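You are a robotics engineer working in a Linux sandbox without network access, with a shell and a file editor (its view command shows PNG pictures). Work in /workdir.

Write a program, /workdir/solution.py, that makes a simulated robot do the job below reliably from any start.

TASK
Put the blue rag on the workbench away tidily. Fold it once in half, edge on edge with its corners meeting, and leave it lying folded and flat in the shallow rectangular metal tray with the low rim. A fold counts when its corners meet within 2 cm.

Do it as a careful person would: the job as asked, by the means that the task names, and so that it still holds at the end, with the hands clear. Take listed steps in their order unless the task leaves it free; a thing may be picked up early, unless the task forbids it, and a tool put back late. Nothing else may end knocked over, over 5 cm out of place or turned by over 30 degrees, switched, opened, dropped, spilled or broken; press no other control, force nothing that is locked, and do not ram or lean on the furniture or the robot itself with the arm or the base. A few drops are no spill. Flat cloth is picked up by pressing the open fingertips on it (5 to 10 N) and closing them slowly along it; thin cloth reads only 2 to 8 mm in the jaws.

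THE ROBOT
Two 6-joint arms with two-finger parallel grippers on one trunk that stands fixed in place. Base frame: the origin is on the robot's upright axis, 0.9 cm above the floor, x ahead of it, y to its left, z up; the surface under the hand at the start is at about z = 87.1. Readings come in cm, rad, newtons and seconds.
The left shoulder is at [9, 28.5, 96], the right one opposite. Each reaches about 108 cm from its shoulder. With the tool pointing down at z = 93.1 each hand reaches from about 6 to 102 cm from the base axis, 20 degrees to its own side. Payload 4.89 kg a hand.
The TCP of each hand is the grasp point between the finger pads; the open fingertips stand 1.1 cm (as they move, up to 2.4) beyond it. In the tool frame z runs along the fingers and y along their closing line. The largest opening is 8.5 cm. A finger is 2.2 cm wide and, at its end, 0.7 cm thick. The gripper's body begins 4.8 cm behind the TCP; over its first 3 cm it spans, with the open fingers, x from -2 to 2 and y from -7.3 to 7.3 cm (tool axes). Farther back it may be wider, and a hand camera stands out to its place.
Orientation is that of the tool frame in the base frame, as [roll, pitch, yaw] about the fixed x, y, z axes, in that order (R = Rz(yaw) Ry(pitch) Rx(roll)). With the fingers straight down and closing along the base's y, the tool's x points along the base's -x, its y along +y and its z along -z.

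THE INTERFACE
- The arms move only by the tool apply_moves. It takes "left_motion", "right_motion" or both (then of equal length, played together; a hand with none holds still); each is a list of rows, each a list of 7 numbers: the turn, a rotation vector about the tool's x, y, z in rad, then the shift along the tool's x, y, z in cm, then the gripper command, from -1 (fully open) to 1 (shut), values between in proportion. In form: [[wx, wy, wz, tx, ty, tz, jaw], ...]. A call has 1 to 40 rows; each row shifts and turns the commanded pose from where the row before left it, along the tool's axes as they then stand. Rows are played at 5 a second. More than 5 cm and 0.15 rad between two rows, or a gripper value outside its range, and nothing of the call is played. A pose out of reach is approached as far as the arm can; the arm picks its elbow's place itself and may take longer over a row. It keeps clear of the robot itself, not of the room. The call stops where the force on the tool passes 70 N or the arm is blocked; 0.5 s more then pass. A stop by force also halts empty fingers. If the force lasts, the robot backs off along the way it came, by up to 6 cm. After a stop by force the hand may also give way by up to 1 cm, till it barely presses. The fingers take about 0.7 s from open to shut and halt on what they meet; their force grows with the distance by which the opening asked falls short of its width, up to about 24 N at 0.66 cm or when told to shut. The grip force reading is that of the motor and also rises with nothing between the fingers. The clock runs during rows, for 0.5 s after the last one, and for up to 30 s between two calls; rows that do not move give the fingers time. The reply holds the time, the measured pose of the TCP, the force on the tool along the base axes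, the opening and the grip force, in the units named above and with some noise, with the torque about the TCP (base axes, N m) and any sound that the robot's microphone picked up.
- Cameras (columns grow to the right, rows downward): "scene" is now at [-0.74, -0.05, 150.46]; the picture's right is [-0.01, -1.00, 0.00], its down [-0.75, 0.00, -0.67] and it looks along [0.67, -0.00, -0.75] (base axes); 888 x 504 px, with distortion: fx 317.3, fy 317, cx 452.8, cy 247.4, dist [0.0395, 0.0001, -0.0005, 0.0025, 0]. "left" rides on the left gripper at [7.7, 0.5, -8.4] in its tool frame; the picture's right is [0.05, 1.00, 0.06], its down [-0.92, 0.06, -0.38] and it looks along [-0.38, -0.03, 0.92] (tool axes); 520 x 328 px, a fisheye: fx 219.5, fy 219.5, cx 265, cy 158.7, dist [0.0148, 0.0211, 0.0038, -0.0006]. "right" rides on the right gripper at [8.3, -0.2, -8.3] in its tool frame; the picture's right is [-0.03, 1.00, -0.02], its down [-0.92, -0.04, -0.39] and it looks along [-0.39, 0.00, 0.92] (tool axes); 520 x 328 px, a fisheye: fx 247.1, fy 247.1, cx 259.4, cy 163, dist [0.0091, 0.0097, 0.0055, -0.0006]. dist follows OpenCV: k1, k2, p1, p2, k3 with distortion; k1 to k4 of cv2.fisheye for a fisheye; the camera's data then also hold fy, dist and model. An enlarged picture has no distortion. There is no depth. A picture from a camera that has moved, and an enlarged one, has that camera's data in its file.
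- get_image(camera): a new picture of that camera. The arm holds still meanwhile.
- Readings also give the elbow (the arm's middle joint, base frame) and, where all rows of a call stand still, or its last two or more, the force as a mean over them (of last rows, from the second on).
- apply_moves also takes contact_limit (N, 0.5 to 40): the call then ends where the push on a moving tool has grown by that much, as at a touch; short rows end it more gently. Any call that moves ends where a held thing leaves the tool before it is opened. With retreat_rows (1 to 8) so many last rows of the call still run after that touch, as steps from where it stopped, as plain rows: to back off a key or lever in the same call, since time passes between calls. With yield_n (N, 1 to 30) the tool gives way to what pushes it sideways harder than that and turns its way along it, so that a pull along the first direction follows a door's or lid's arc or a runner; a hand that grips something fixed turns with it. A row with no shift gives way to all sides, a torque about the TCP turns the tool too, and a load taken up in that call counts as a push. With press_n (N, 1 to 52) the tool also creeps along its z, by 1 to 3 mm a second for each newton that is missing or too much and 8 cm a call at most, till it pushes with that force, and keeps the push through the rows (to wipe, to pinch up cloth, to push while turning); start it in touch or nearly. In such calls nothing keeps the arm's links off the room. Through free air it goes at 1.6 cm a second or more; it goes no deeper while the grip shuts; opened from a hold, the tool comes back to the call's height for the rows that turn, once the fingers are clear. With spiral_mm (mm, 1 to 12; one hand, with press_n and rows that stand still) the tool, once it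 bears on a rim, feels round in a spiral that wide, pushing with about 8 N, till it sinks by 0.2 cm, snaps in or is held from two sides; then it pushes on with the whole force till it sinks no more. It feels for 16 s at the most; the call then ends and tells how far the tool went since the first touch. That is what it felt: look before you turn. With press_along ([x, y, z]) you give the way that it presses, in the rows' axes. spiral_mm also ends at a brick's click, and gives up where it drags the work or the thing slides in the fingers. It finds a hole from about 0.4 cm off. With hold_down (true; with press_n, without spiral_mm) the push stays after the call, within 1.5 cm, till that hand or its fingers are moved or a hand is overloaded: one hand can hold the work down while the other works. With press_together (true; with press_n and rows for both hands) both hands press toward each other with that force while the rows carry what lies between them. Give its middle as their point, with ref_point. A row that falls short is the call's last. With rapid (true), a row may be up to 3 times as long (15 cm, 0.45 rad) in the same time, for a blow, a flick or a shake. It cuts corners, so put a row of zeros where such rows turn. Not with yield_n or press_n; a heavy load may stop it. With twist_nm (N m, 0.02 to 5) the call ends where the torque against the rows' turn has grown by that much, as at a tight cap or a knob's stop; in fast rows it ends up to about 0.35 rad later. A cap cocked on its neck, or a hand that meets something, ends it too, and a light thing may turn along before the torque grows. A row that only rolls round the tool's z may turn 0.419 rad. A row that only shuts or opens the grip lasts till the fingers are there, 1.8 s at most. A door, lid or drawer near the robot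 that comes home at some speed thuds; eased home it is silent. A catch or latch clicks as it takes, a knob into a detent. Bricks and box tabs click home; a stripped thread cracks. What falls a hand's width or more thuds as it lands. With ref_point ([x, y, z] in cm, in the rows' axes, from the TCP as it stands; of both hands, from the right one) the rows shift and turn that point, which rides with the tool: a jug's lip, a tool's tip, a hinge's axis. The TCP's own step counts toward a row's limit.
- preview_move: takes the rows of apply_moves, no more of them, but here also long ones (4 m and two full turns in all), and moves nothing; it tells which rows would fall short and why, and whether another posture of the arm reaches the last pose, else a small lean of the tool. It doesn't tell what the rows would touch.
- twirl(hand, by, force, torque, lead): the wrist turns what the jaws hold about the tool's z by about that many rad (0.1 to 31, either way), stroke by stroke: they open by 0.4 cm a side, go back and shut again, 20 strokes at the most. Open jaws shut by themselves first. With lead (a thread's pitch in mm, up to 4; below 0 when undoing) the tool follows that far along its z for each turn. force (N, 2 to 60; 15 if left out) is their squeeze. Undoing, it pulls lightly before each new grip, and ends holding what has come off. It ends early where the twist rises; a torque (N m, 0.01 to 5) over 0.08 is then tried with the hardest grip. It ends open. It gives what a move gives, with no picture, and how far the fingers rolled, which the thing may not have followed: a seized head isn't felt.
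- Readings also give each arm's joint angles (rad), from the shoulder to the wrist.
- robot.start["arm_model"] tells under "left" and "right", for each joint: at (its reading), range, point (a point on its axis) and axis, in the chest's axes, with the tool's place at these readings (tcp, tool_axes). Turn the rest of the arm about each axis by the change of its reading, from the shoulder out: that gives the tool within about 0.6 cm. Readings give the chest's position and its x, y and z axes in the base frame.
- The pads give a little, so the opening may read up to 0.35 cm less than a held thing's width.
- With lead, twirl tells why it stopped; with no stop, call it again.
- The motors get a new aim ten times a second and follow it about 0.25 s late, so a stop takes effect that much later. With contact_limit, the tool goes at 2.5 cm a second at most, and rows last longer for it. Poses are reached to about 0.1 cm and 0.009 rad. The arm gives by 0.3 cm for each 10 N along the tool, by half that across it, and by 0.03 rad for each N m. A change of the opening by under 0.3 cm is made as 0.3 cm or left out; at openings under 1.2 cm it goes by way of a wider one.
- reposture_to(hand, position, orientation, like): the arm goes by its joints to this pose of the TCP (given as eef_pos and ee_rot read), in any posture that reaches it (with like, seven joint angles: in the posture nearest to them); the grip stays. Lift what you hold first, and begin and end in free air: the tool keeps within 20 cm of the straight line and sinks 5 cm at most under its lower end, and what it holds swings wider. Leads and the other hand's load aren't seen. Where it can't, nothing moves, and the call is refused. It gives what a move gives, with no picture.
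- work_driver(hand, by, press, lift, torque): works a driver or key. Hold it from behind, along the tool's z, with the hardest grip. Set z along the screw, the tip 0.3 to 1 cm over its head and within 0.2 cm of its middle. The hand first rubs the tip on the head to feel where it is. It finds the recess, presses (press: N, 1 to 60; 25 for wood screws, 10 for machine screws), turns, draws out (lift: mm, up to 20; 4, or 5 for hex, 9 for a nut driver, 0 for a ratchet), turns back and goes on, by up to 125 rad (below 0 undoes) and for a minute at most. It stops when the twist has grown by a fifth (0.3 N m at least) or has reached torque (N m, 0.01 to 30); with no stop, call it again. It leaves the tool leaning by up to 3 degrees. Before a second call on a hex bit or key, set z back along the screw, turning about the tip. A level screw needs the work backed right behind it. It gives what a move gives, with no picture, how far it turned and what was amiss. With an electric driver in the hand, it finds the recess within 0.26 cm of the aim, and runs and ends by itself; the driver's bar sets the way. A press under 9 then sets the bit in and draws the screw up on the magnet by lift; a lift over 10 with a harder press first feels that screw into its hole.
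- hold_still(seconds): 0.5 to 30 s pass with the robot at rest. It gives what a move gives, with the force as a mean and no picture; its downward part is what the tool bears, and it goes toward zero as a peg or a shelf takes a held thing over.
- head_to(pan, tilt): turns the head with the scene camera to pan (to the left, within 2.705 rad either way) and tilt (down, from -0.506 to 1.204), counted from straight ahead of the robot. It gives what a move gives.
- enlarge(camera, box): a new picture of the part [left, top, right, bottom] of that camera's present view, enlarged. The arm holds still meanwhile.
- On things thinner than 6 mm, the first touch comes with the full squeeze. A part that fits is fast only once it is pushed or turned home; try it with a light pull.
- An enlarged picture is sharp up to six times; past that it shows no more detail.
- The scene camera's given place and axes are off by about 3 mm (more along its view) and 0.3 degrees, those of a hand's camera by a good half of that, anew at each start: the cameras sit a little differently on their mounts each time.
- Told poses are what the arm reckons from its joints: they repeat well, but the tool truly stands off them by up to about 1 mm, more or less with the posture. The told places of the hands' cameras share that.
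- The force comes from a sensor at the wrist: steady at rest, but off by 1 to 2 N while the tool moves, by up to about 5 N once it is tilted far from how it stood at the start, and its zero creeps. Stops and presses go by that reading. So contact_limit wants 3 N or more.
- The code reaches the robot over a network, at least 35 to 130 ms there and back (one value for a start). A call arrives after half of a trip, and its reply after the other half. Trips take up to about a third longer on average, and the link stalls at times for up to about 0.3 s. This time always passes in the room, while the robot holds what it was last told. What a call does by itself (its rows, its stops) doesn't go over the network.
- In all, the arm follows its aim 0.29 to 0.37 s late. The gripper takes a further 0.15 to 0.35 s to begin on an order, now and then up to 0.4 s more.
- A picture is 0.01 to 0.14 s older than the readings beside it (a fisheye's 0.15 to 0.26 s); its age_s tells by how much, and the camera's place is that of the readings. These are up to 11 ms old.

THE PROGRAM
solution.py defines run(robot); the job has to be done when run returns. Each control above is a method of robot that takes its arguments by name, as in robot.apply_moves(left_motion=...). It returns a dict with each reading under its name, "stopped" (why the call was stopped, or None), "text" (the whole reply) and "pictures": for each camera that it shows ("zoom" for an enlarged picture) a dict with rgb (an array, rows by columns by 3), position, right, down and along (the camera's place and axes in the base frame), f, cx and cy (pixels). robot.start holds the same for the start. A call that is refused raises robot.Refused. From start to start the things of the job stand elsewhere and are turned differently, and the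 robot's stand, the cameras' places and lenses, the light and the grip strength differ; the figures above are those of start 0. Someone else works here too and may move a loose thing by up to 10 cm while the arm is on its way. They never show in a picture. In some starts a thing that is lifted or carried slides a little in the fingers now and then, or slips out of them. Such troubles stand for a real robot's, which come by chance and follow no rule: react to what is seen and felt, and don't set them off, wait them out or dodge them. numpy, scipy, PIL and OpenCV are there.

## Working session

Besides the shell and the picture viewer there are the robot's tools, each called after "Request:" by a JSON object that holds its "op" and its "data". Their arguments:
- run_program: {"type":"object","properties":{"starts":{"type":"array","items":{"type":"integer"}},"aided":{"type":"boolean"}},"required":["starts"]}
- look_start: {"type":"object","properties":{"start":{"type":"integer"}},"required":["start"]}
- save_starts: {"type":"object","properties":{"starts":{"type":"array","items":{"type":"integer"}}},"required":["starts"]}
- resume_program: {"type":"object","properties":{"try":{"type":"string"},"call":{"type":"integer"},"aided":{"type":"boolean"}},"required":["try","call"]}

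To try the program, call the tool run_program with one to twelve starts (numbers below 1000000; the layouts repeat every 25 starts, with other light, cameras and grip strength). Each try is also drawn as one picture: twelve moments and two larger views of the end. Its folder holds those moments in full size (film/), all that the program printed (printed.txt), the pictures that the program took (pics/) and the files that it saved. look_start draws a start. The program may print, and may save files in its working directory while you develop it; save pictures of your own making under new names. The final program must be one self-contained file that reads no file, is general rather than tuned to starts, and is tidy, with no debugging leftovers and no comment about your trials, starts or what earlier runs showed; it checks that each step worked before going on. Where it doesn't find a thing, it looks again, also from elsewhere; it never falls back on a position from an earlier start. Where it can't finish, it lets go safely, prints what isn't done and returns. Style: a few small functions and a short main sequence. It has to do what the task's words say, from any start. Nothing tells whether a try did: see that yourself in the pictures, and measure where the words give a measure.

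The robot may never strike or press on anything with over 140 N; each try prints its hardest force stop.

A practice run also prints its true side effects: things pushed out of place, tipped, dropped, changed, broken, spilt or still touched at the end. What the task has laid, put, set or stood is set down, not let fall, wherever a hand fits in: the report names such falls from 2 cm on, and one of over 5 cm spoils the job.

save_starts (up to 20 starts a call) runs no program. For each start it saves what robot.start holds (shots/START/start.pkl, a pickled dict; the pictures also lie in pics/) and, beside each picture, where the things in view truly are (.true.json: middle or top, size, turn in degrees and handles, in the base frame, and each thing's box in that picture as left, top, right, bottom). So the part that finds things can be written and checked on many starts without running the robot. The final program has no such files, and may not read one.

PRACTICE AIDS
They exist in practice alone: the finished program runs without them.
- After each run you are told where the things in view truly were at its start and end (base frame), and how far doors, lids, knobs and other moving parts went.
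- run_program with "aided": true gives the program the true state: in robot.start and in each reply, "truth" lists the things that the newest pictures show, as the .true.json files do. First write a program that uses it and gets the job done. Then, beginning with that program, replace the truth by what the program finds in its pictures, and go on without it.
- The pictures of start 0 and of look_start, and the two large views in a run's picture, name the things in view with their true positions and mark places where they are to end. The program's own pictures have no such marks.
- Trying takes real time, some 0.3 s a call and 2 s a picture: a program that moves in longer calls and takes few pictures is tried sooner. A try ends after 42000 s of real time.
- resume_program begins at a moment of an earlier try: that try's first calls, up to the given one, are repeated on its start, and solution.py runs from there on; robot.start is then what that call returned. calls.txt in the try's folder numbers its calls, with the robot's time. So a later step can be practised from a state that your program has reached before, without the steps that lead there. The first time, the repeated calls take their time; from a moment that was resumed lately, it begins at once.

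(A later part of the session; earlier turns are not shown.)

```bash
cd /workdir && cat src/b_arm.py src/c_act.py
```

```text
# ---------------------------------------------------------------- the arms

TIP = 2.4        # from the TCP to the ends of the shut fingers
WIDEST = 8.5
LIMB = 40.85     # mean length of the upper arm and the forearm


@dataclass
class Pose:
    tip: np.ndarray
    rotation: Rotation
    opening: float

    @property
    def tcp(self):
        return self.tip - self.rotation.apply([0, 0, TIP])

    def moved(self, shift=0.0, opening=None):
        return Pose(self.tip + shift, self.rotation, self.opening if opening is None else opening)


def lean(toward, angle):
    """The turn that swings the fingertips toward a level direction."""
    return Rotation.from_rotvec(at_height(-angle * left_of(toward), 0))


def fingers_down(yaw=0.0):
    """Fingers closing across the direction yaw, with the camera behind them."""
    return Rotation.from_euler("xyz", [np.pi, 0, np.pi + yaw])


def shoulder(hand):
    return np.array([6.0, 42.0 * SIDE[hand], 96.0])


def arm_joints(hand, pose):
    """The centres of the elbow and of the three wrist joints."""
    fingers = pose.rotation.apply(UP)
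    last = pose.tcp - 24.2 * fingers
    out = (last - shoulder(hand))[:2]
    swing = heading(out) + SIDE[hand] * np.arcsin(13.4 / max(13.4, np.linalg.norm(out)))
    across = at_height(left_of(direction(swing)), 0)
    middle = last - 10 * unit(np.cross(fingers, across))
    first = middle + 12.7 * SIDE[hand] * across
    half = (first - shoulder(hand)) / 2
    rise = np.sqrt(max(0, LIMB ** 2 - half @ half))
    return shoulder(hand) + half + rise * unit(np.cross(half, across)), first, middle, last


def spare_reach(hand, pose):
    return 2 * LIMB - 1.2 - dist(arm_joints(hand, pose)[1], shoulder(hand))


def spheres(*rods):
    """Centres and radii of spheres that fill rods given as (one end, other end, radius)."""
    starts, ends, radii = zip(*rods)
    return np.linspace(starts, ends, 14).reshape(-1, 3), np.tile(radii, 14)


def gripper_rods(pose):
    """The gripper's body, its camera and its knuckles."""
    x, y, z = pose.rotation.as_matrix().T
    body = pose.tcp - 11 * z
    return [(body - 15 * z, body + 2 * z, 4.2), (body - 4.5 * x, body + 8.5 * x + 1.6 * z, 2.2),
            (body + 4 * (z - y), body + 4 * (z + y), 2)]


def arm_spheres(hand, pose):
    elbow, first, middle, last = arm_joints(hand, pose)
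    return spheres((elbow, first, 4), (first, middle, 4), (1.2 * middle - 0.2 * last, last, 4),
                   *gripper_rods(pose))


def gap(a, b):
    return (cdist(a[0], b[0]) - a[1][:, None] - b[1]).min(initial=np.inf)


def room(poses):
    """What is to spare between the arms, in reach, and in the grippers' height over their tips."""
    spare = [gap(arm_spheres(*a), arm_spheres(*b)) - 2.2 for a, b in combinations(poses.items(), 2)]
    for hand, pose in poses.items():
        centres, radii = spheres(*gripper_rods(pose))
        spare += [spare_reach(hand, pose), (centres[:, 2] - radii).min() - pose.tip[2] - 2]
    return spare


def eased(poses, axes=np.eye(3)[:2], most=1.1, tries=1):
    """The poses, leant about the axes as little as leaves room everywhere, or None."""
    def leant(angles):
        spins = Rotation.from_rotvec(angles.reshape(len(poses), -1) @ axes)
        return {hand: Pose(pose.tip, spin * pose.rotation, pose.opening)
                for (hand, pose), spin in zip(poses.items(), spins)}
    if min(room(poses)) > -0.3:
        return poses
    count = len(poses) * len(axes)
    for k in range(tries):
        best = minimize(lambda a: a @ a, 0.3 * np.sin(k * np.arange(1, count + 1) ** 2), method="SLSQP",
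                        bounds=[(-most, most)] * count, tol=1e-3, options={"maxiter": 15},
                        constraints={"type": "ineq", "fun": lambda a: room(leant(a))})
        if min(room(leant(best.x))) > -0.3:
            return leant(best.x)
    return None


def steps_between(start, end, step):
    """Poses by hand at even steps from start, which is left out, to end."""
    spins = {hand: (start[hand].rotation.inv() * end[hand].rotation).as_rotvec() for hand in end}
    count = 1 + int(max(max(dist(start[hand].tip, end[hand].tip) / step, np.linalg.norm(spin) / 0.12)
                        for hand, spin in spins.items()))
    return [{hand: Pose(start[hand].tip + part * (end[hand].tip - start[hand].tip),
                        start[hand].rotation * Rotation.from_rotvec(part * spin), end[hand].opening)
             for hand, spin in spins.items()} for part in np.arange(1, count + 1) / count]


def row_between(a, b):
    spin = (a.rotation.inv() * b.rotation).as_rotvec()
    shift = a.rotation.inv().apply(b.tcp - a.tcp)
    return [float(v) for v in (*spin, *shift, 1 - 2 * b.opening / WIDEST)]


class Arms:
    """Moves the hands through poses of the base frame and keeps the latest readings."""

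    def __init__(self, robot):
        self.robot = robot
        self.readings = robot.start
        self.openings = dict.fromkeys(SIDE, WIDEST)

    def pose(self, hand):
        rotation = Rotation.from_euler("xyz", self.readings[hand + "_ee_rot"])
        tip = np.array(self.readings[hand + "_eef_pos"]) + rotation.apply([0, 0, TIP])
        return Pose(tip, rotation, self.openings[hand])

    def poses(self):
        return {hand: self.pose(hand) for hand in SIDE}

    def holds(self, hand):
        return self.openings[hand] == 0 and self.readings[hand + "_grip_width"] > 0.07

    def path(self, waypoints, step):
        now = {hand: self.pose(hand) for hand in waypoints[0]}
        return [now] + [poses for a, b in zip([now, *waypoints], waypoints) for poses in steps_between(a, b, step)]

    def move(self, *waypoints, step=4.0, **options):
        """Passes through waypoints, each a pose by hand; tells why it stopped, or None."""
        path = self.path(waypoints, step)
        for first in range(0, len(path) - 1, 40):
            part = path[first:first + 41]
            rows = {hand + "_motion": [row_between(a[hand], b[hand]) for a, b in zip(part, part[1:])]
                    for hand in path[0]}
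            self.readings = self.robot.apply_moves(**rows, **options)
            self.openings.update({hand: pose.opening for hand, pose in part[-1].items()})
            if self.readings["stopped"]:
                break
        return self.readings["stopped"]

    def go(self, *waypoints, step=3.5):
        """A move through free air, which has to arrive."""
        waypoints = [eased(poses, tries=5) for poses in waypoints]
        if all(waypoints):
            waypoints = [eased(poses, tries=5) for poses in self.path(waypoints, step)[1:]]
        if not all(waypoints):
            raise Setback("a place is out of reach")
        stopped = self.move(*waypoints)
        if stopped or any(dist(self.pose(h).tip, p.tip) > 1.5 for h, p in waypoints[-1].items()):
            raise Setback(stopped or "a hand did not get where it was sent")

    def picture(self, camera):
        return self.robot.get_image(camera=camera)["pictures"][camera]

    def close_up(self, camera, centre, z, reach=21.0):
        """An enlarged picture of the bench around a place."""
        whole = self.picture(camera)
        around = centre + reach * np.array(list(product((-1, 0, 1), repeat=2)))
        pixels = np.clip(project(whole, at_height(around, z)), 0, whole["rgb"].shape[1::-1])
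        box = [int(v) for v in (*pixels.min(axis=0), *pixels.max(axis=0))]
        return self.robot.enlarge(camera=camera, box=box)["pictures"]["zoom"]


# ---------------------------------------------------------------- looking

@dataclass
class Bench:
    """What has been learnt about this workbench and what was last seen on it."""
    z: float = BENCH_HEIGHTS.mean()   # height of its top
    spot: np.ndarray = None           # where the rag first lay, so there is room to work on it
    size: float = RAG_SIZE            # the rag's side
    rag_place: np.ndarray = None      # where to look for the rag first
    views: list = None                # the latest close-ups of the rag
    rag: Rag = None
    tray: Tray = None
    obstacles: np.ndarray = None
    crease: np.ndarray = None         # the way from the hems to the fold, as the rag was laid down
    twist: float = 0.0                # of the hands in the latest grip
    gape: float = 2.2                 # the opening from which the fingers gather the cloth
    spreads: int = 0
    folds: int = 0


def viewing_pose(hand, target, z, aside=0.0):
    """A pose whose camera sees the bench around the target, clear of the fingers."""
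    for angle in np.arange(0.05, 0.7, 0.05):
        rotation = lean(AHEAD, angle) * fingers_down()
        tip = at_height(target + [0, aside], z) - rotation.apply([2.4, 0, 28.8])
        pose = Pose(tip, rotation, WIDEST)
        if spare_reach(hand, pose) > 0:
            break
    return pose


def parked(hand, z):
    return Pose(np.array([52.0, 34.0 * SIDE[hand], z + 28]), fingers_down(), WIDEST)


def spot_rag(arms, z):
    """The rag's rough place by the head camera, which looks around until it shows."""
    for pan, tilt in ((-0.1, 0.7), (0.3, 0.8), (-0.5, 0.8), (0.0, 1.0)):
        arms.robot.head_to(pan=pan, tilt=tilt)
        pictures = [arms.picture(camera) for camera in ("scene", *SIDE)]
        for other in pictures[1:]:
            rag = find_rag([pictures[0], other], z)
            if rag:
                return rag.centre
        arms.go({hand: parked(hand, z) for hand in SIDE})
    raise Setback("the rag is not to be seen on the bench")


def rag_pictures(arms, near, z):
    """Close-ups from both hands, taken again until they are centred on the rag."""
    for _ in range(4):
        arms.go({hand: viewing_pose(hand, near, z, 12 * SIDE[hand]) for hand in SIDE})
        pictures = [arms.close_up(hand, near, z) for hand in SIDE]
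        rag = find_rag(pictures, z)
        if rag and dist(rag.centre, near) < 3.5:
            return pictures
        near = rag.centre if rag else spot_rag(arms, z)
    raise Setback("there is no clear view of the rag")


def survey(arms, bench):
    """Finds the rag for the first time, and from it the bench's height."""
    pictures = rag_pictures(arms, spot_rag(arms, bench.z), bench.z)
    z = stereo_height(pictures, BENCH_HEIGHTS, 0.5)
    bench.z = stereo_height(pictures, z + np.arange(-0.5, 0.6, 0.1), 0.25) - 0.4
    rag = find_rag(pictures, bench.z)
    bench.size = np.clip(np.sort(rag.sides)[2] + 0.5, 0.92 * RAG_SIZE, 1.08 * RAG_SIZE)
    bench.spot = bench.rag_place = (rag.outline.min(axis=0) + rag.outline.max(axis=0)) / 2


def look_at_tray(arms, bench):
    """Sights the tray from the hand or the head, then measures it from straight above."""
    rough = bench.tray
    for lookout in ([0, -30], [-8, -40], [8, -20], [0, 15]):
        for camera in ("right", "scene"):
            rough = rough or find_tray([arms.picture(camera)], bench.z)
        near = rough.centre if rough else bench.spot + lookout
        arms.go({"left": parked("left", bench.z), "right": viewing_pose("right", near, bench.z)})
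        picture = arms.close_up("right", near, bench.z)
        rough = find_tray([picture], bench.z)
        if rough and dist(rough.centre, near) < 5:
            return measure_tray(picture, bench.z, rough)
    raise Setback("the tray is not to be seen")


def glimpse_tray(arms, z):
    """The tray as the hands see it from where they are, if need be with the head's help; or None."""
    pictures = [arms.picture(hand) for hand in SIDE]
    return find_tray(pictures, z) or find_tray([*pictures, arms.picture("scene")], z)


def look(arms, bench):
    if bench.spot is None:
        survey(arms, bench)
    bench.tray = look_at_tray(arms, bench)
    bench.obstacles = find_obstacles(arms.picture("right"), bench.z)
    bench.views = rag_pictures(arms, bench.rag_place, bench.z + CLOTH)
    bench.rag = find_rag(bench.views, bench.z + CLOTH)
    bench.rag_place = bench.rag.centre


def misfit(picture, rag, z):
    """The area near a hand's camera where the rag is not as it was seen before."""
    view = plan_view(picture, z)
    near = dist(plan_grid(), picture["position"][:2]) < 17
    slack = np.ones((9, 9), np.uint8)
    appeared = (blueness(view) > 0.2) & blue_mask(picture, z + 2.5) & (cv2.dilate(rag.mask, slack) == 0)
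    vanished = (blueness(view) < -0.05) & (view.max(axis=2) > 110) & (cv2.erode(rag.mask, slack) > 0)
    return ((appeared | vanished) & near).sum() * CELL ** 2


def is_open(bench):
    """Whether the rag lies as a full square; creases that outlast several spreads are put up with."""
    rag, slack = bench.rag, 1.6 if bench.spreads < 2 else 2.4
    return (np.ptp(rag.sides) < slack and rag.skew() < slack + 0.4
            and rag.raggedness() < slack + 0.5 and rag.area > 0.85 * bench.size ** 2)


def is_folded(bench):
    """Whether the outline is that of half the rag, which it is only while the corners meet."""
    rag, size, slack = bench.rag, bench.size, 1.25 if bench.folds < 3 else 1.8
    short, _, long, _ = np.sort(rag.sides)
    return (bench.crease is not None and rag.raggedness() < slack + 0.5
            and size / 2 - slack - 1 < short and rag.width < size / 2 + slack
            and size - slack - 1.4 < long and rag.length < size + slack + 0.8)


def is_put_away(bench):
    return is_folded(bench) and bench.tray.margin(bench.rag.outline) > -0.3


# ---------------------------------------------------------------- handling cloth

P = dict(bite=0.7, stilt=0.12)


@dataclass
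class Pair:
    """Both hands side by side, moving as one; yaw is the way that the pair faces.

    With no twist the hands close along the line between them, and their inner fingers stay put.
    With a quarter turn they close across it; scoop tells whether the front (1) or the rear (-1)
    fingers do all the moving.
    """
    place: np.ndarray
    yaw: float
    span: float
    twist: float = 0.0
    tilt: float = 0.0
    scoop: int = 0

    @classmethod
    def between(cls, left, right, inset, **more):
        return cls((left + right) / 2, heading(left_of(right - left)), dist(left, right) - 2 * inset, **more)

    def advanced(self, ahead):
        return replace(self, place=self.place + ahead * direction(self.yaw))

    def at(self, z, tilt=0.0, opening=0.0, aside=0.0):
        along = direction(self.yaw)
        place = self.place + self.scoop * opening / 2 * along
        span = self.span + (0 if self.twist else opening)
        rotation = lean(along, self.tilt + tilt) * fingers_down(self.yaw + self.twist)
        return {hand: Pose(at_height(place + (aside + side * span / 2) * left_of(along), z), rotation, opening)
                for hand, side in SIDE.items()}

    def standing(self, z, opening):
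        """Poses that set both fingertips of each hand down at once, or None."""
        closing = left_of(direction(self.yaw + self.twist))
        tightest = eased(self.at(z + 4), at_height([closing], 0), 0.5, tries=4)
        return tightest and {hand: Pose(pose.tip + 1.1 * abs(tightest[hand].rotation.as_matrix()[2, 0]) * UP,
                                        tightest[hand].rotation, opening)
                             for hand, pose in self.at(z, opening=opening).items()}

    def swing(self, other, z):
        """Waypoints to the other pair's place and yaw, on which the hands keep their distance."""
        count = 2 + int(abs(other.yaw - self.yaw) / 0.1)
        return [replace(self, place=place, yaw=yaw).at(z) for place, yaw
                in zip(np.linspace(self.place, other.place, count), np.linspace(self.yaw, other.yaw, count))]


def shifted(poses, shift=0.0, opening=None):
    return {hand: pose.moved(shift, opening) for hand, pose in poses.items()}


def can_pinch(bench, pair):
    """Whether both hands reach, clear of the tall things and of the tray's rim."""
    poses = pair.standing(bench.z, bench.gape) if abs(pair.yaw) < 2.4 and pair.yaw + pair.twist > -2.8 else None
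    return poses and all(gap(spheres(*gripper_rods(pose)), (bench.obstacles, 0)) > 0.8
                         and abs(bench.tray.margin(pose.tip[:2])) > 2 for pose in poses.values())


def touch_down(arms, bench, pair, opening):
    """Lowers the hands until they feel the bench, which also tells its height."""
    poses = pair.standing(bench.z, opening)
    if not poses:
        raise Setback("a place is out of reach")
    arms.go(shifted(poses, (0.7 + 0.8 * opening) * UP))
    if not arms.move(shifted(poses, -2 * UP), step=0.4, contact_limit=4):
        raise Setback("the fingers felt no bench")
    above = np.mean([arms.pose(hand).tip[2] - pose.tip[2] for hand, pose in poses.items()])
    if above > 1.4:
        raise Setback("a hand met something above the rag")
    bench.z += above


def slide_fingers(arms, pair, openings, force):
    """Presses the fingertips on the rag and slides them through these openings."""
    now = arms.poses()
    start = pair.at(0, opening=now["left"].opening)
    steps = [{hand: now[hand].moved(pose.tip - start[hand].tip, opening)
              for hand, pose in pair.at(0, opening=opening).items()} for opening in openings]
    arms.move(*[now] * 5, *steps, steps[-1], press_n=force)


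def pinch(arms, bench, pair):
    """Shuts the fingers slowly along the rag, so that it rises between them."""
    arms.go(shifted(pair.standing(bench.z, bench.gape), 18 * UP))
    touch_down(arms, bench, pair, bench.gape)
    if max(misfit(arms.picture(hand), bench.rag, bench.z) for hand in SIDE) > 12:
        raise Setback("the rag has moved")
    bench.twist = pair.twist
    slide_fingers(arms, pair, [*np.arange(1.3, bench.gape - 0.3, 0.45)[::-1], 0], force=7)
    if not all(map(arms.holds, SIDE)):
        unpinch(arms, bench, pair)
        bench.gape = min(4.0, bench.gape + 0.9)
        raise Setback("the fingers caught no cloth")
    bench.crease = None


def unpinch(arms, bench, pair):
    """Opens the fingers along the bench, which smooths the gathered cloth out again."""
    openings = np.arange(1.3, bench.gape + 1.3, 0.5)
    slide_fingers(arms, pair, [*openings, openings[-1]], force=5)


def carry(arms, *waypoints, step=1.3):
    arms.go(*waypoints, step=step)
    if not all(map(arms.holds, SIDE)):
        raise Setback("the rag slipped out")


def rise(arms, z):
    arms.go({hand: pose.moved(max(0, z + 18 - pose.tip[2]) * UP) for hand, pose in arms.poses().items()}, step=2.5)


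def trail_down(arms, bench, holder):
    """Draws the rag that hangs from one hand out along its free spot, and leaves it there."""
    rise(arms, bench.z + 14)
    bench.rag_place = bench.spot
    rest = {hand: parked(hand, bench.z) for hand in SIDE}
    arms.go(*({**rest, holder: Pose(at_height(bench.spot + [-2, out * SIDE[holder]], bench.z + up),
                                    fingers_down(bench.twist), 0)}
              for out, up in ((-13, 32), (-13, 26), (4, 6), (11, 1.5))), step=2)
    arms.go({holder: arms.pose(holder).moved(opening=bench.gape)})


def let_go(arms, bench):
    """Sets the rag down, if it is still held, and lifts the open hands clear."""
    with suppress(Setback, StopIteration):
        trail_down(arms, bench, next(filter(arms.holds, SIDE)))
    with suppress(Setback):
        arms.move(shifted(arms.poses(), UP, opening=4.0))
        rise(arms, bench.z)


# ---------------------------------------------------------------- spreading

def edge_grips(bench):
    """Grips at two corners that may be the ends of one edge: (doubt, pair, way to the rag's body)."""
    rag, size = bench.rag, bench.size
    wide = rag.inner_angles(6.0)
    for i, j in permutations(rag.corners, 2):
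        ends = rag.outline[[i, j]]
        between = np.roll(rag.outline, -i, axis=0)[:(j - i) % len(rag.outline) + 1]
        bend = np.abs((between - ends[0]) @ unit(left_of(ends[1] - ends[0]))).max()
        odd = sum(max(0, abs(a[k] - 1.53) - 0.2) for k in (i, j) for a in (rag.angles, wide))
        doubt = abs(dist(*ends) - size) + max(0, bend - 1) + 5 * odd
        for way, tilt in ((1, 0.0), (-1, 0.35)) if 14 < dist(*ends) < size + 1.5 else ():
            pair = Pair.between(*ends[::way], inset=2.9, tilt=tilt).advanced(way * (1.2 - tilt))
            yield doubt + 0.8 * abs(pair.yaw) + way * (1.2 if bench.spreads else -0.35), pair, way


def spread(arms, bench):
    """Hangs the rag from two neighbouring corners, so that it falls open, and lays it out.

    Held by its far edge it is drawn up over the bench's front edge, which combs out a tucked corner.
    """
    for _, pair, way in sorted(edge_grips(bench), key=lambda grip: grip[0]):
        if can_pinch(bench, pair):
            break
    else:
        raise Setback("no two corners of the rag can be taken")
    pinch(arms, bench, pair)
    z, size = bench.z, bench.size
    bench.rag_place = bench.spot - 2.5 * AHEAD
    end = replace(pair, place=bench.rag_place, yaw=0.0).advanced(way * (1 - size / 2))
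    if way > 0:
        points = ((18, size + 1.5, 0), (size + 1, size - 0.5, 0.5), (12, size - 11.5, 0.5), (2.5, 3, 0.2), (0, 0.7, 0))
    else:
        points = ((-size - 11, size + 1.5, 0), (-size - 11, 11, -0.5), (-18, 5, -0.5), (-2.5, 3, -0.2), (0, 1, 0))
    carry(arms, pair.advanced(3 * way).at(z + 10),
          *pair.advanced(6 * way).swing(end.advanced(points[0][0]), z + points[0][1]), step=2)
    carry(arms, *(end.advanced(ahead).at(z + up, tilt) for ahead, up, tilt in points))
    touch_down(arms, bench, end, 0)
    unpinch(arms, bench, end)
    rise(arms, z)
    bench.spreads += 1


# ---------------------------------------------------------------- folding and putting away

@dataclass
class Landing:
    """A way to lay the doubled rag across the tray: hems first, then paid out and towed in."""
    over: Pair     # above the tray's middle
    way: int       # whether the hands then go forward or backward
    aside: float   # they come down so far along the tray, and are towed to its middle once they are low
    tow: float = 5.5

    def waypoints(self, bench):
        hang, tow, tilt = bench.size / 2 - 1.2, max(self.tow, 1.2 * abs(self.aside)), 0.3
        points = [(-3 - tow, hang + 4.3, 0, 1), (-2 - tow, hang + 1.8, 0.2, 1), (1.5 - tow, hang - 1.2, tilt, 1),
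                  (hang - 0.5 - tow, 3.3, tilt, 1), (hang, 1.2, tilt, 0)]
        return [self.over.advanced(self.way * (on - hang / 2 - 0.7)).at(bench.z + up, -self.way * tilt, 0, part * self.aside)
                for on, up, tilt, part in points]

    def clearance(self, poses, bench):
        """How near the grippers and the rag that trails from them are to the tall things."""
        left, right = (poses[hand].tip for hand in SIDE)
        beyond, hang = 2.5 * unit(left - right), bench.size / 2 - 1.2
        drop = min(hang, left[2] - bench.z)
        fall = at_height(self.way * direction(self.over.yaw) * (drop - hang), -drop)
        rods = [(top, top + fall, 0.5) for top in np.linspace(left + beyond, right - beyond, 12)]
        for pose in poses.values():
            rods += [(pose.tip, pose.tip - pose.rotation.apply(9 * UP), 3), *gripper_rods(pose)]
        return gap(spheres(*rods), (bench.obstacles, 0))

    def cost(self, bench):
        wanted = self.waypoints(bench)
        found = list(takewhile(bool, map(eased, wanted)))
        if len(found) < len(wanted):
            return np.inf
        leaning = max((a[hand].rotation.inv() * b[hand].rotation).magnitude()
                      for a, b in zip(wanted, found) for hand in SIDE)
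        nearest = min(self.clearance(poses, bench)
                      for a, b in zip(found, found[1:]) for poses in steps_between(a, b, 1.5))
        return leaning + 0.1 * abs(self.over.yaw) + 0.1 * abs(self.aside) + max(0, 1.8 - nearest)


def plan_landing(pair, bench):
    """The landing that keeps clear of the tall things with the least leaning and towing."""
    yaws = [heading(sign * left_of(bench.tray.axis)) for sign in (1, -1)]
    landings = [Landing(replace(pair, place=bench.tray.centre, yaw=yaw), way, aside)
                for yaw, way, aside in product(yaws, (1, -1), np.arange(-6, 7, 1.5)) if -1.2 < yaw < 2.4]
    best = min(landings, key=lambda landing: landing.cost(bench))
    if best.cost(bench) > 3.5:
        raise Setback("there is no clear way into the tray")
    return best


def bench_landing(pair, bench):
    """A landing on the rag's free spot, with the hems drawn in over the bench's front edge."""
    return Landing(replace(pair, place=bench.spot - bench.size / 4 * AHEAD, yaw=0.0), way=1, aside=0, tow=13)


def line_grip(bench, lines):
    """A grip across both ends of the first of these lines that the hands can take, or None."""
    pairs = (Pair.between(*ends, inset, twist=-np.pi / 2)
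             for inset in (2.0, 3.5) for line in lines for ends in permutations(line))
    return next((pair for pair in pairs if can_pinch(bench, pair)), None)


def approach(arms, bench, pair, landing):
    """Brings the hanging rag to where its landing begins; returns the pair as it stands there."""
    start = np.mean([pose.tip for pose in landing.waypoints(bench)[0].values()], axis=0)
    there = replace(landing.over, place=start[:2])
    carry(arms, *pair.swing(there, start[2]), step=2)
    return there


def lay_down(arms, bench, landing, pat=False):
    """Lands the doubled rag, lets go of its crease and, if asked, pats that flat."""
    carry(arms, *landing.waypoints(bench))
    bench.rag_place, bench.crease = landing.over.place, landing.way * direction(landing.over.yaw)
    poses, on = arms.poses(), at_height(bench.crease, 0)
    arms.go(shifted(poses, 0.3 * on + 0.6 * UP, bench.gape))
    arms.go(shifted(poses, 1.3 * on + 4 * UP, bench.gape), step=1.8)
    if pat:
        arms.go(shifted(poses, 4 * UP))
        arms.move(shifted(poses, -0.8 * UP), step=0.4, contact_limit=3)
    rise(arms, bench.z)
    arms.go(replace(landing.over, place=bench.spot, yaw=0.0).at(bench.z + 25, opening=WIDEST))


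def fold(arms, bench):
    """Lifts the rag by its midline, so that the halves hang together, and lays them on the bench."""
    pair = line_grip(bench, bench.rag.midlines())
    if not pair:
        return spread(arms, bench)
    pair = pair.advanced(0.3)   # the upper half gets the little extra that the next grip takes from it
    pinch(arms, bench, pair)
    bench.size = np.sqrt(find_rag(bench.views, bench.z + CLOTH).area) + 0.6
    landing = bench_landing(pair, bench)
    approach(arms, bench, pair, landing)
    lay_down(arms, bench, landing)
    bench.folds, bench.spreads = bench.folds + 1, 0


def put_in_tray(arms, bench):
    """Carries the folded rag by its crease to the tray, which it follows if that has moved."""
    quad, crease = bench.rag.quad, bench.crease
    pair = line_grip(bench, [quad[np.argsort(quad @ crease)[2:]] - P["bite"] * crease])
    if not pair:
        return spread(arms, bench)
    landing = plan_landing(pair, bench)
    outward = np.sign(crease @ direction(pair.yaw))
    pinch(arms, bench, replace(pair, scoop=outward, tilt=-P["stilt"] * outward))
    for looks_left in (2, 1, 0):
        pair = approach(arms, bench, pair, landing)
        tray = looks_left and glimpse_tray(arms, bench.z)
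        if not tray or tray.matches(bench.tray):
            break
        bench.tray = tray
        landing = plan_landing(pair, bench)
    lay_down(arms, bench, landing, pat=True)


# ---------------------------------------------------------------- the job

def run(robot):
    arms, bench = Arms(robot), Bench()
    for steps_left in range(MOST_STEPS, -1, -1):
        try:
            look(arms, bench)
            if is_put_away(bench):
                print("The rag lies folded in the tray.")
                return
            if steps_left:
                step = put_in_tray if is_folded(bench) else fold if is_open(bench) else spread
                step(arms, bench)
        except (Setback, robot.Refused) as setback:
            print("Setback:", setback)
            let_go(arms, bench)
    print("Not done: the rag is", "folded but not in the tray." if bench.rag and is_folded(bench)
          else "not lying folded in the tray.")
```

```bash
cd /workdir; cat dev/hook.py; cat dev/var_disturb.py; cat dev/dry.py; cat dev/st.sh dev/l.sh dev/pick.py dev/raw.py
```

```text
# ================= development hook
import pickle as _pk, traceback as _tb, re as _re
np.set_printoptions(precision=1, suppress=True, linewidth=250)
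def _log(*a):
    with open("log.txt", "a") as f: f.write(" ".join(map(str, a)) + "\n")
class _Spy:
    def __init__(s, r): s.r = r; s.start = r.start; s.Refused = r.Refused; s.n = 0; s.seen = None
    def __getattr__(s, name):
        def call(**kw):
            rep = getattr(s.r, name)(**kw); s.n += 1
            if name == "apply_moves":
                hs = [h for h in SIDE if h + "_motion" in kw]
                _log(f"  {s.n} t={rep['time']} n={len(kw[hs[0]+'_motion'])}", {k: v for k, v in kw.items() if "motion" not in k} or "",
                     *[f"{h[0]}{rep[h+'_eef_pos']} F{np.array(rep[h+'_ft_force'])} w{rep[h+'_grip_width']} g{rep[h+'_grip_force']}" for h in hs],
                     *[l[:150] for l in rep["text"].split("head pan")[-1].split("\n")[1:] if "as was asked" not in l and not l.startswith("truth")], *_re.findall(r"sound.*", rep["text"]))
            if "truth" in rep:
                t = [x for x in rep["truth"] if x["name"] == "blue rag"]
                if t and str(t[0]["own_corners"]) != s.seen:
                    t = t[0]; s.seen = str(t["own_corners"]); C = np.array(t["own_corners"]); d = dist(C, np.roll(C, -1, 0)); d = min(d[::2], d[1::2], key=sum); s.h = "h%.1f" % (t["top_z"] - C[:, 2].min()); _log(f"  {s.n} TRUE", t["own_corners"], "h%.1f" % (t["top_z"] - C[:, 2].min()), t["lies_open"], "MEET", d)
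            return rep
        return call
def _wrap(name, show):
    f = globals()[name]
    def g(*a, **k):
        if show is None: _log(name.upper())
        r = f(*a, **k)
        if show: _log(name, show(r, *a))
        return r
    globals()[name] = g
_looks = []
def _show_rag(r, *a):
    return r and f"c{r.centre} A{r.area:.0f} sides{r.sides} box {r.length:.1f}x{r.width:.1f} rag{r.raggedness():.1f} skew{r.skew():.1f} ang{np.degrees(r.angles[r.corners]).astype(int)}"
def _keep(p, arms, near, z, *a):
    _looks.append((p, near, z, arms.robot.seen)); _pk.dump(_looks, open("looks.pkl", "wb")); return len(_looks) - 1
_wrap("look", lambda r, arms, b: _show_rag(b.rag) + f" open {is_open(b)} folded {is_folded(b)} margin {b.tray.margin(b.rag.outline):.1f} z {b.z:.1f} size {b.size:.1f}"); _wrap("rag_pictures", _keep)
_wrap("misfit", lambda r, *a: np.round(r, 1))
_wrap("plan_landing", lambda r, p, b: f"yaw {r.over.yaw:.2f} way {r.way} aside {r.aside} cost {r.cost(b):.2f}"); _wrap("find_tray", lambda r, *a: r and f"{r.centre} {np.degrees(heading(r.axis)):.0f} {r.size} {r.score:.2f}")
for _n in ("spread", "fold", "put_in_tray", "let_go", "draw_out"):
    if _n in globals(): _wrap(_n, None)
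_pinch = pinch; _st = {}
def _stat(r, arms, bench):
    if not (arms.robot.seen and bench.crease is not None and "C" in _st): return ""
    C0, p = _st["C"], _st["pair"]; C1 = np.array(eval(arms.robot.seen)); out = []
    a = (C0[:, :2] - p.place) @ direction(p.yaw); l = (C0[:, :2] - p.place) @ left_of(direction(p.yaw))
    V = unit(C1[l > 0].mean(0) - C1[l < 0].mean(0))[:2]
    for sd in (1, -1):
        near, far = np.argmax(sd * l - a), np.argmax(sd * l + a); d = C1[near] - C1[far]
        out.append(np.array([-d[:2] @ bench.crease, d[:2] @ V, np.linalg.norm(d)]))
    _log("STAT L", out[0], "R", out[1], arms.robot.h); return ""
_wrap("look", _stat)
def pinch(arms, bench, pair, *a, **k):
    if pair.twist and bench.crease is None: _st.update(pair=pair, C=np.array(eval(arms.robot.seen or "[]")))
    _log(f"PINCH {pair.place} yaw {pair.yaw:.2f} span {pair.span:.1f} tilt {pair.tilt}"); _pinch(arms, bench, pair, *a, **k)
    _log("GRIP", *[arms.readings[h + "_grip_width"] for h in SIDE])
_print = print
def print(*a): _log("PRINT", *a); _print(*a)
_run = run
def run(robot):
    t = [x for x in robot.start.get("truth", []) if x["name"] == "blue rag"]
    if t and "VAR" in globals():
        k = int(np.argmin(dist(_LAYOUTS, np.array(t[0]["own_corners"])[[0, 2], :2].ravel()))); P.update(VAR.get(k, {})); _log("VAR", k, VAR.get(k))
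    try: _run(_Spy(robot))
    except Exception as e:
        _log(_tb.format_exc()); print("EXC", repr(e)[:200])
_LAYOUTS = [[61.4, -3.4, 82.7, 23.2], [60.1, -16.3, 85.6, 6.4], [61.8, -9.9, 73.9, -0.9], [63.7, -0.2, 84.5, 26.9], [62.1, -14.2, 85.8, 7.7], [65.4, -12.8, 87.2, 13.0], [67.8, -12.8, 91.5, 11.8], [64.6, -1.9, 79.4, 11.0], [68.2, -0.4, 89.0, 26.7], [65.9, -11.3, 89.6, 13.2], [71.1, -7.0, 86.4, 23.1], [64.6, -12.4, 89.1, 11.4], [66.2, -11.0, 90.2, 12.8]]

VAR = {0: dict(slip=("fold", "left")), 1: dict(slip=("put_in_tray", "right")), 5: dict(slip=("spread", "right")),
       3: dict(tray=[0, -9]), 6: dict(tray=[-9, 0]), 9: dict(tray=[3, 8]), 11: dict(tray=[-7, 6], rag=[-3, 2])}
_carry, _look2, _done = carry, look, set()
def carry(arms, *w, **k):
    import inspect
    _carry(arms, *w, **k)
    if P.get("slip") and "slip" not in _done and P["slip"][0] in [f.function for f in inspect.stack()]:
        _done.add("slip"); h = P["slip"][1]; _log("PRINT simulated slip")
        arms.move({h: arms.pose(h).moved(UP, 2)}); arms.move({h: arms.pose(h).moved(UP, 0)}); raise Setback("slip")
def look(arms, bench):
    _look2(arms, bench)
    if P.get("tray") and "tray" not in _done and is_folded(bench):
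        _done.add("tray"); bench.tray.centre = bench.tray.centre + P["tray"]
    if P.get("rag") and "rag" not in _done:
        _done.add("rag"); bench.rag = find_rag([{**p, "position": np.add(p["position"], [*P["rag"], 0])} for p in bench.views], bench.z)
exec(open('dev/mock.py').read())
sys.path.insert(0,'dev'); from pic import load
if len(sys.argv)>1: P.update(eval(sys.argv[1]))
for d in sorted(glob.glob('runs/013_*'))+['runs/012_start26','runs/011_start8','runs/010_start12']:
    k=int(d.split('start')[1])%25; tray,z=truth_of(k); z-=.1
    L=pickle.load(open(d+'/looks.pkl','rb')); rag=find_rag(L[1][0],L[1][2]); m=Mock(z); t0=time.time()
    pic=min(map(load,glob.glob(d+'/pics/*right.png')),key=lambda p:dist(p['position'],at_height(tray.centre-[12,0],z+39)))
    b=Bench(z,(rag.outline.min(0)+rag.outline.max(0))/2,24,rag.centre,L[1][0],rag,tray,find_obstacles(pic,z)); a=Arms(m); find_tray=lambda *a:tray
    G=[(round(g[0],1),round(g[1].yaw,1),g[2],bool(can_pinch(b,g[1]))) for g in sorted(edge_grips(b),key=lambda g:g[0])[:3]]
    try:
        spread(a,b); rag.quad=b.spot+np.array([[-14.7,-11.7],[8.7,-11.7],[8.7,11.7],[-14.7,11.7]]); p=line_grip(b,rag.midlines()); t1=time.time(); l=plan_landing(p,b); t1=time.time()-t1
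        fold(a,b); b.size=24; rag.quad=b.spot+np.array([[-14,-11.7],[-2,-11.7],[-2,11.7],[-14,11.7]]); put_in_tray(a,b); a.openings['left']=0; let_go(a,b); r=f'ok yaw {l.over.yaw:.2f} way {l.way} aside {l.aside} cost {l.cost(b):.2f} t{t1:.1f}'
    except Setback as e: r=repr(e)
    print(k,len(b.obstacles),str(G).replace('np.float64',''),r,m.rows,round(m.worst,1),round(m.lean,2),round(time.time()-t0,1))
#!/bin/bash
# st.sh NNN: per end [near half longer by, near half further left by, distance]
for d in /workdir/runs/$1_start${2:-*}; do f=$d/log.txt; echo "${d##*_start} $(grep -o '^VAR.*\|^SPREAD\|^STAT.*\|^GRIP.*\|way.*aside [-0-9.]*\|^PRINT.*' $f | sed 's/STAT/|/; s/GRIP/g/; s/VAR [0-9]*//' | tr -s ' ' | tr '\n' ' ') $(grep '^look c' $f | tail -1 | grep -o 'box.*rag[0-9.]*\|margin [-0-9.]*' | tr '\n' ' ')"; done
#!/bin/bash
# l.sh NNN : short logs of a run
for d in /workdir/runs/$1_start${2:-*}; do echo "== ${d##*/}"; grep -v "^  File\|^    \|^rag_pictures\|^Traceback\|^$\|^FOLD\|^SPREAD" $d/log.txt | awk '!/^  [0-9]+ t=/ || /stopped|sound/' | awk '/TRUE/{t=$0; next} /^misfit/{m=m" "$2; t=""; next} /^find_tray/{f=f" "$NF; next} {if(t&&n++)print t; t=""; print} END{print "misfit" m " tray" f}' | cut -c1-200; done
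# pick.py 014_start37:2 013_start30:2 ... -> raw close-ups
import sys,pickle,cv2,numpy as np,os
ims=[];W=int(os.environ.get('W',400));N=int(os.environ.get('N',4))
for a in sys.argv[1:]:
    d,k=a.split(':'); L=pickle.load(open('runs/'+d+'/looks.pkl','rb'))
    for k in (k.split(',') if k else range(1,len(L))):
        p=L[int(k)][0][-1]['rgb']; h,w=p.shape[:2]; p=p[h//8:h*7//8,w//8:w*7//8]
        im=cv2.resize(np.ascontiguousarray(p[::-1,::-1,::-1]),(W,W),interpolation=cv2.INTER_AREA); cv2.putText(im,d.split('start')[-1]+':'+str(k),(3,14),0,.5,(0,0,255),1); ims.append(im)
while len(ims)%N: ims.append(ims[0]*0)
cv2.imwrite('dev/s.png',np.vstack([np.hstack(ims[k:k+N]) for k in range(0,len(ims),N)]))
# raw.py NNN looks(e.g. 2,3) [cam] -> dev/s.png with raw close-ups, robot at the bottom
import sys,pickle,cv2,numpy as np,os,glob
ims=[];W=int(os.environ.get('W',400));N=int(os.environ.get('N',4))
for k in sys.argv[2].split(','):
  for d in sorted(glob.glob(f'runs/{sys.argv[1]}*')):
    L=pickle.load(open(d+'/looks.pkl','rb'))
    if int(k)>=len(L): continue
    p=L[int(k)][0][int(sys.argv[3]) if len(sys.argv)>3 else -1]['rgb']
    h,w=p.shape[:2]; p=p[h//6:h*5//6,w//6:w*5//6]
    im=cv2.resize(np.ascontiguousarray(p[::-1,::-1,::-1]),(W,W),interpolation=cv2.INTER_CUBIC); cv2.putText(im,d.split('start')[-1]+':'+k,(3,14),0,.5,(0,0,255),1); ims.append(im)
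while len(ims)%N: ims.append(ims[0]*0)
cv2.imwrite('dev/s.png',np.vstack([np.hstack(ims[k:k+N]) for k in range(0,len(ims),N)]))
```

```bash
cd /workdir && dev/st.sh 023 | cut -c1-900; echo; grep -n "PUT_IN_TRAY" -A16 runs/023_start201/log.txt | cut -c1-260 | head -40; cat dev/mock.py
```

```text
200  {'slip': ('fold', 'left')} g 0.36 0.32 PRINT simulated slip PRINT Setback: slip SPREAD g 0.28 0.44 SPREAD g 0.2 0.68 SPREAD g 0.36 0.6 SPREAD g 0.16 0.52 SPREAD g 0.6 0.44 SPREAD PRINT Setback: the fingers caught no cloth SPREAD g 0.72 0.44 SPREAD g 0.08 0.6 SPREAD g 0.32 0.52 SPREAD g 0.28 0.24 SPREAD g 0.32 0.36 SPREAD g 0.36 0.44 SPREAD g 0.4 0.36 SPREAD g 0.36 0.44 SPREAD g 0.32 0.48 PRINT Not done: the rag is not lying folded in the tray.  box 19.9x18.9 rag1.1 margin -32.9 
201  {'slip': ('put_in_tray', 'right')} g 0.2 0.31 | L [ 0.7 -0.4 0.8] R [ 0.2 -0.5 0.6] h1.5 way -1 aside 4.5 g 0.17 0.17 PRINT Setback: stopped in row 25 (left hand): the held thing left the tool; the commanded pose is now the measured one SPREAD g 0.53 0.31 SPREAD g 0.48 0.17 SPREAD g 0.73 0.2 SPREAD g 0.64 0.25 SPREAD g 0.76 0.48 SPREAD g 0.59 0.36 SPREAD g 0.76 0.25 SPREAD g 0.56 0.31 SPREAD g 0.64 0.28 SPREAD g 0.59 0.28 SPREAD g 0.64 0.64 SPREAD g 0.73 0.48 SPREAD g 0.59 0.25 SPREAD g 0.64 0.53 PRINT Not done: the rag is not lying folded in the tray.  box 21.9x13.1 rag3.1 margin -28.8 
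203  {'tray': [0, -9]} g 0.35 0.25 | L [ 0.6 -0.4 0.7] R [ 0.3 -0.4 0.5] h1.3 way 1 aside 0.0 g 0.2 0.2 way -1 aside 4.5 way -1 aside 3.0 | L [ 0.2 -0.7 0.7] R [-0. -0.8 0.8] h0.9 PRINT The rag lies folded in the tray.  box 24.6x12.4 rag0.9 margin 1.7 
205  {'slip': ('spread', 'right')} SPREAD g 0.19 0.19 PRINT simulated slip PRINT Setback: slip SPREAD g 0.19 0.19 SPREAD g 0.19 0.16 g 0.16 0.16 | L [-0.6 1.3 1.5] R [0.7 0.5 0.9] h1.5 SPREAD g 0.16 0.29 SPREAD g 0.16 0.29 SPREAD g 0.16 0.32 SPREAD g 0.16 0.35 SPREAD g 0.16 0.29 SPREAD g 0.16 0.35 SPREAD g 0.16 0.4 SPREAD g 0.16 0.24 SPREAD g 0.16 0.24 SPREAD g 0.16 0.32 SPREAD g 0.19 0.24 SPREAD g 0.35 0.32 PRINT Not done: the rag is not lying folded in the tray.  box 27.2x14.0 rag3.2 margin -32.8 
206  {'tray': [-9, 0]} g 0.15 0.15 | L [ 0.6 -0.4 0.7] R [ 0.2 -0.5 0.6] h1.4 way 1 aside 0.0 g 0.15 0.15 way 1 aside 0.0 | L [ 1.3 -0.9 1.6] R [ 0.2 -1. 1. ] h1.1 PRINT The rag lies folded in the tray.  box 24.9x11.8 rag0.9 margin 1.4 
209  {'tray': [3, 8]} g 0.2 0.15 | L [0.7 0.6 1. ] R [2.4 0.6 2.5] h2.0 SPREAD PRINT Setback: the fingers caught no cloth | L [0.7 0.6 1. ] R [2.4 0.6 2.5] h2.0 way 1 aside 0.0 PRINT Setback: the fingers caught no cloth | L [0.3 0.6 0.7] R [1.9 0.5 2. ] h1.3 way 1 aside 0.0 PRINT Setback: the fingers caught no cloth | L [0.1 0.7 0.8] R [1.8 0.6 2. ] h1.3 way 1 aside 0.0 PRINT Setback: the fingers caught no cloth | L [0. 0.7 0.7] R [1.8 0.6 2.1] h1.3 way 1 aside 0.0 PRINT Setback: the fingers caught no cloth | L [0. 0.6 0.6] R [1.7 0.7 2. ] h1.3 way 1 aside 0.0 PRINT Setback: the fingers caught no cloth | L [-0.1 0.7 0.7] R [1.7 0.8 2.1] h1.3 way 1 aside 0.0 PRINT Setback: the fingers caught no cloth | L [-0.1 0.7 0.7] R [1.7 0.8 2.1] h1.3 way 1 aside 0.0 PRINT Setback: the fingers caught no cloth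 | L [0. 0.6 0.7] R [1.7 0.5 2. ] h1.3 way 1 aside 0.0 PRINT Setback: the fingers caught no c
211  {'tray': [-7, 6], 'rag': [-3, 2]} PRINT Setback: the rag has moved g 0.14 0.36 | L [ 0.8 -0.1 0.8] R [ 1.2 -0.1 1.2] h1.7 way -1 aside 0.0 g 0.11 0.11 way -1 aside 0.0 | L [ 0.2 -0.8 0.9] R [-0.3 -0.8 0.8] h1.0 PRINT The rag lies folded in the tray.  box 24.7x12.9 rag1.0 margin 1.1 

41:PUT_IN_TRAY
42-plan_landing yaw 1.40 way -1 aside 4.5 cost 1.10
43-PINCH [72.1 -4. ] yaw -0.01 span 19.4 tilt -0.12
44-  42 t=58.5 n=14  l[73.62, 5.62, 108.58] F[-0.4  0.5  0.3] w2.16 g0.1 r[73.37, -13.79, 108.46] F[-0.8  0.3  0.5] w2.21 g0.0
45-  43 t=60.2 n=5  l[73.67, 5.62, 92.84] F[0.3 0.7 0.4] w2.16 g0.1 r[73.45, -13.76, 92.99] F[-0.3  0.7 -0.4] w2.21 g0.1
46-  44 t=62.5 n=12 {'contact_limit': 4} l[73.62, 5.64, 90.52] F[-0.3  0.1  0.2] w2.16 g0.0 r[73.41, -13.77, 90.51] F[-0.1 -0.2  0.5] w2.16 g0.1
47-  44 TRUE [[60.8, -16.7, 88.2], [61.0, -16.2, 88.0], [61.7, 7.9, 88.2], [61.0, 7.5, 88.4]] h0.9 0.52 MEET [0.6 0.8]
48-misfit 1.3
49-misfit 0.0
50-  47 t=65.3 n=9 {'press_n': 7} l[72.55, 5.59, 90.61] F[ 2.  -0.9  6.7] w0.17 g22.0 r[72.34, -13.79, 90.57] F[1.4 0.6 5.4] w0.17 g21.3
51-  47 TRUE [[61.1, -16.8, 88.2], [61.3, -16.3, 88.0], [61.4, 7.8, 88.2], [60.8, 7.4, 88.4]] h0.8 0.5 MEET [0.6 0.7]
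52-GRIP 0.17 0.17
53-  48 t=71.3 n=25  l[59.06, -18.4, 105.36] F[ 0.   0.9 -0.1] w0.0 g17.1 r[78.33, -21.96, 105.37] F[-0.2  0.4 -0.1] w0.2 g21.8 stopped in row 25 (left hand): the held thing left the tool; the commanded pose is now the measured one
54-  48 TRUE [[81.2, -25.4, 92.2], [80.6, -23.9, 92.1], [68.1, -16.1, 88.0], [68.2, -18.4, 88.0]] h15.5 0.19 MEET [1.6 2.3]
55-PRINT Setback: stopped in row 25 (left hand): the held thing left the tool; the commanded pose is now the measured one
56-LET_GO
57-  49 t=73.5 n=7  l[58.79, -18.11, 122.5] F[-0.1  0.2 -0.4] w0.0 g17.6 r[78.15, -21.94, 122.49] F[-0.4 -0.3 -0.6] w0.2 g21.8
# kinematic stand-in for dry runs of the motion code
import sys,time,pickle,glob
exec(open('/workdir/src/a_see.py').read()+open('/workdir/src/b_arm.py').read()+open('/workdir/src/c_act.py').read())
np.set_printoptions(precision=1,suppress=True,linewidth=200)
class Mock:
    class Refused(Exception): pass
    def __init__(s,z):
        s.z=z; s.p={h:np.array([70.,14*SIDE[h],119]) for h in SIDE}; s.R={h:fingers_down() for h in SIDE}; s.w=dict.fromkeys(SIDE,8.5); s.start=s.rep(None); s.rows=0; s.worst=9; s.lean=0
    def rep(s,st):
        r={"stopped":st,"text":""}
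        for h in SIDE: r.update({h+"_eef_pos":s.p[h].copy(),h+"_ee_rot":s.R[h].as_euler("xyz"),h+"_grip_width":max(.2,s.w[h]),h+"_grip_force":20})
        return r
    def apply_moves(s,**k):
        hs=[h for h in SIDE if h+"_motion" in k]; n=len(k[hs[0]+"_motion"]); assert 0<n<=40
        for i in range(n):
            s.rows+=1
            for h in hs:
                r=np.array(k[h+"_motion"][i]); assert np.linalg.norm(r[:3])<=.15 and np.linalg.norm(r[3:6])<=5 and abs(r[6])<=1,r
                s.p[h]=s.p[h]+s.R[h].apply(r[3:6]); s.R[h]=s.R[h]*Rotation.from_rotvec(r[:3]); s.w[h]=(1-r[6])*4.25
            P={h:Pose(s.p[h]+s.R[h].apply([0,0,TIP]),s.R[h],0) for h in SIDE}
            s.worst=min(s.worst,min(room(P))); s.lean=max(s.lean,*[np.arccos(min(1,-s.R[h].apply(UP)[2])) for h in SIDE])
            if "contact_limit" in k and any(P[h].tip[2]<s.z for h in hs): return s.rep("touch")
        return s.rep(None)
def truth_of(k):
    import json
    T=[t for f in glob.glob(f'/workdir/shots/{k}/pics/*.true.json') for t in (lambda j:j['things'] if isinstance(j,dict) else j)(json.load(open(f)))]
    t=[t for t in T if t['name']=='hatch lid pan' and 'top' in t][0]
    return Tray(np.array(t['top'][:2]),direction(np.radians(t['yaw'])),np.array([28.6,19.6]),1),t['top'][2]
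misfit=lambda *a:0
Arms.picture=lambda *a:None
```

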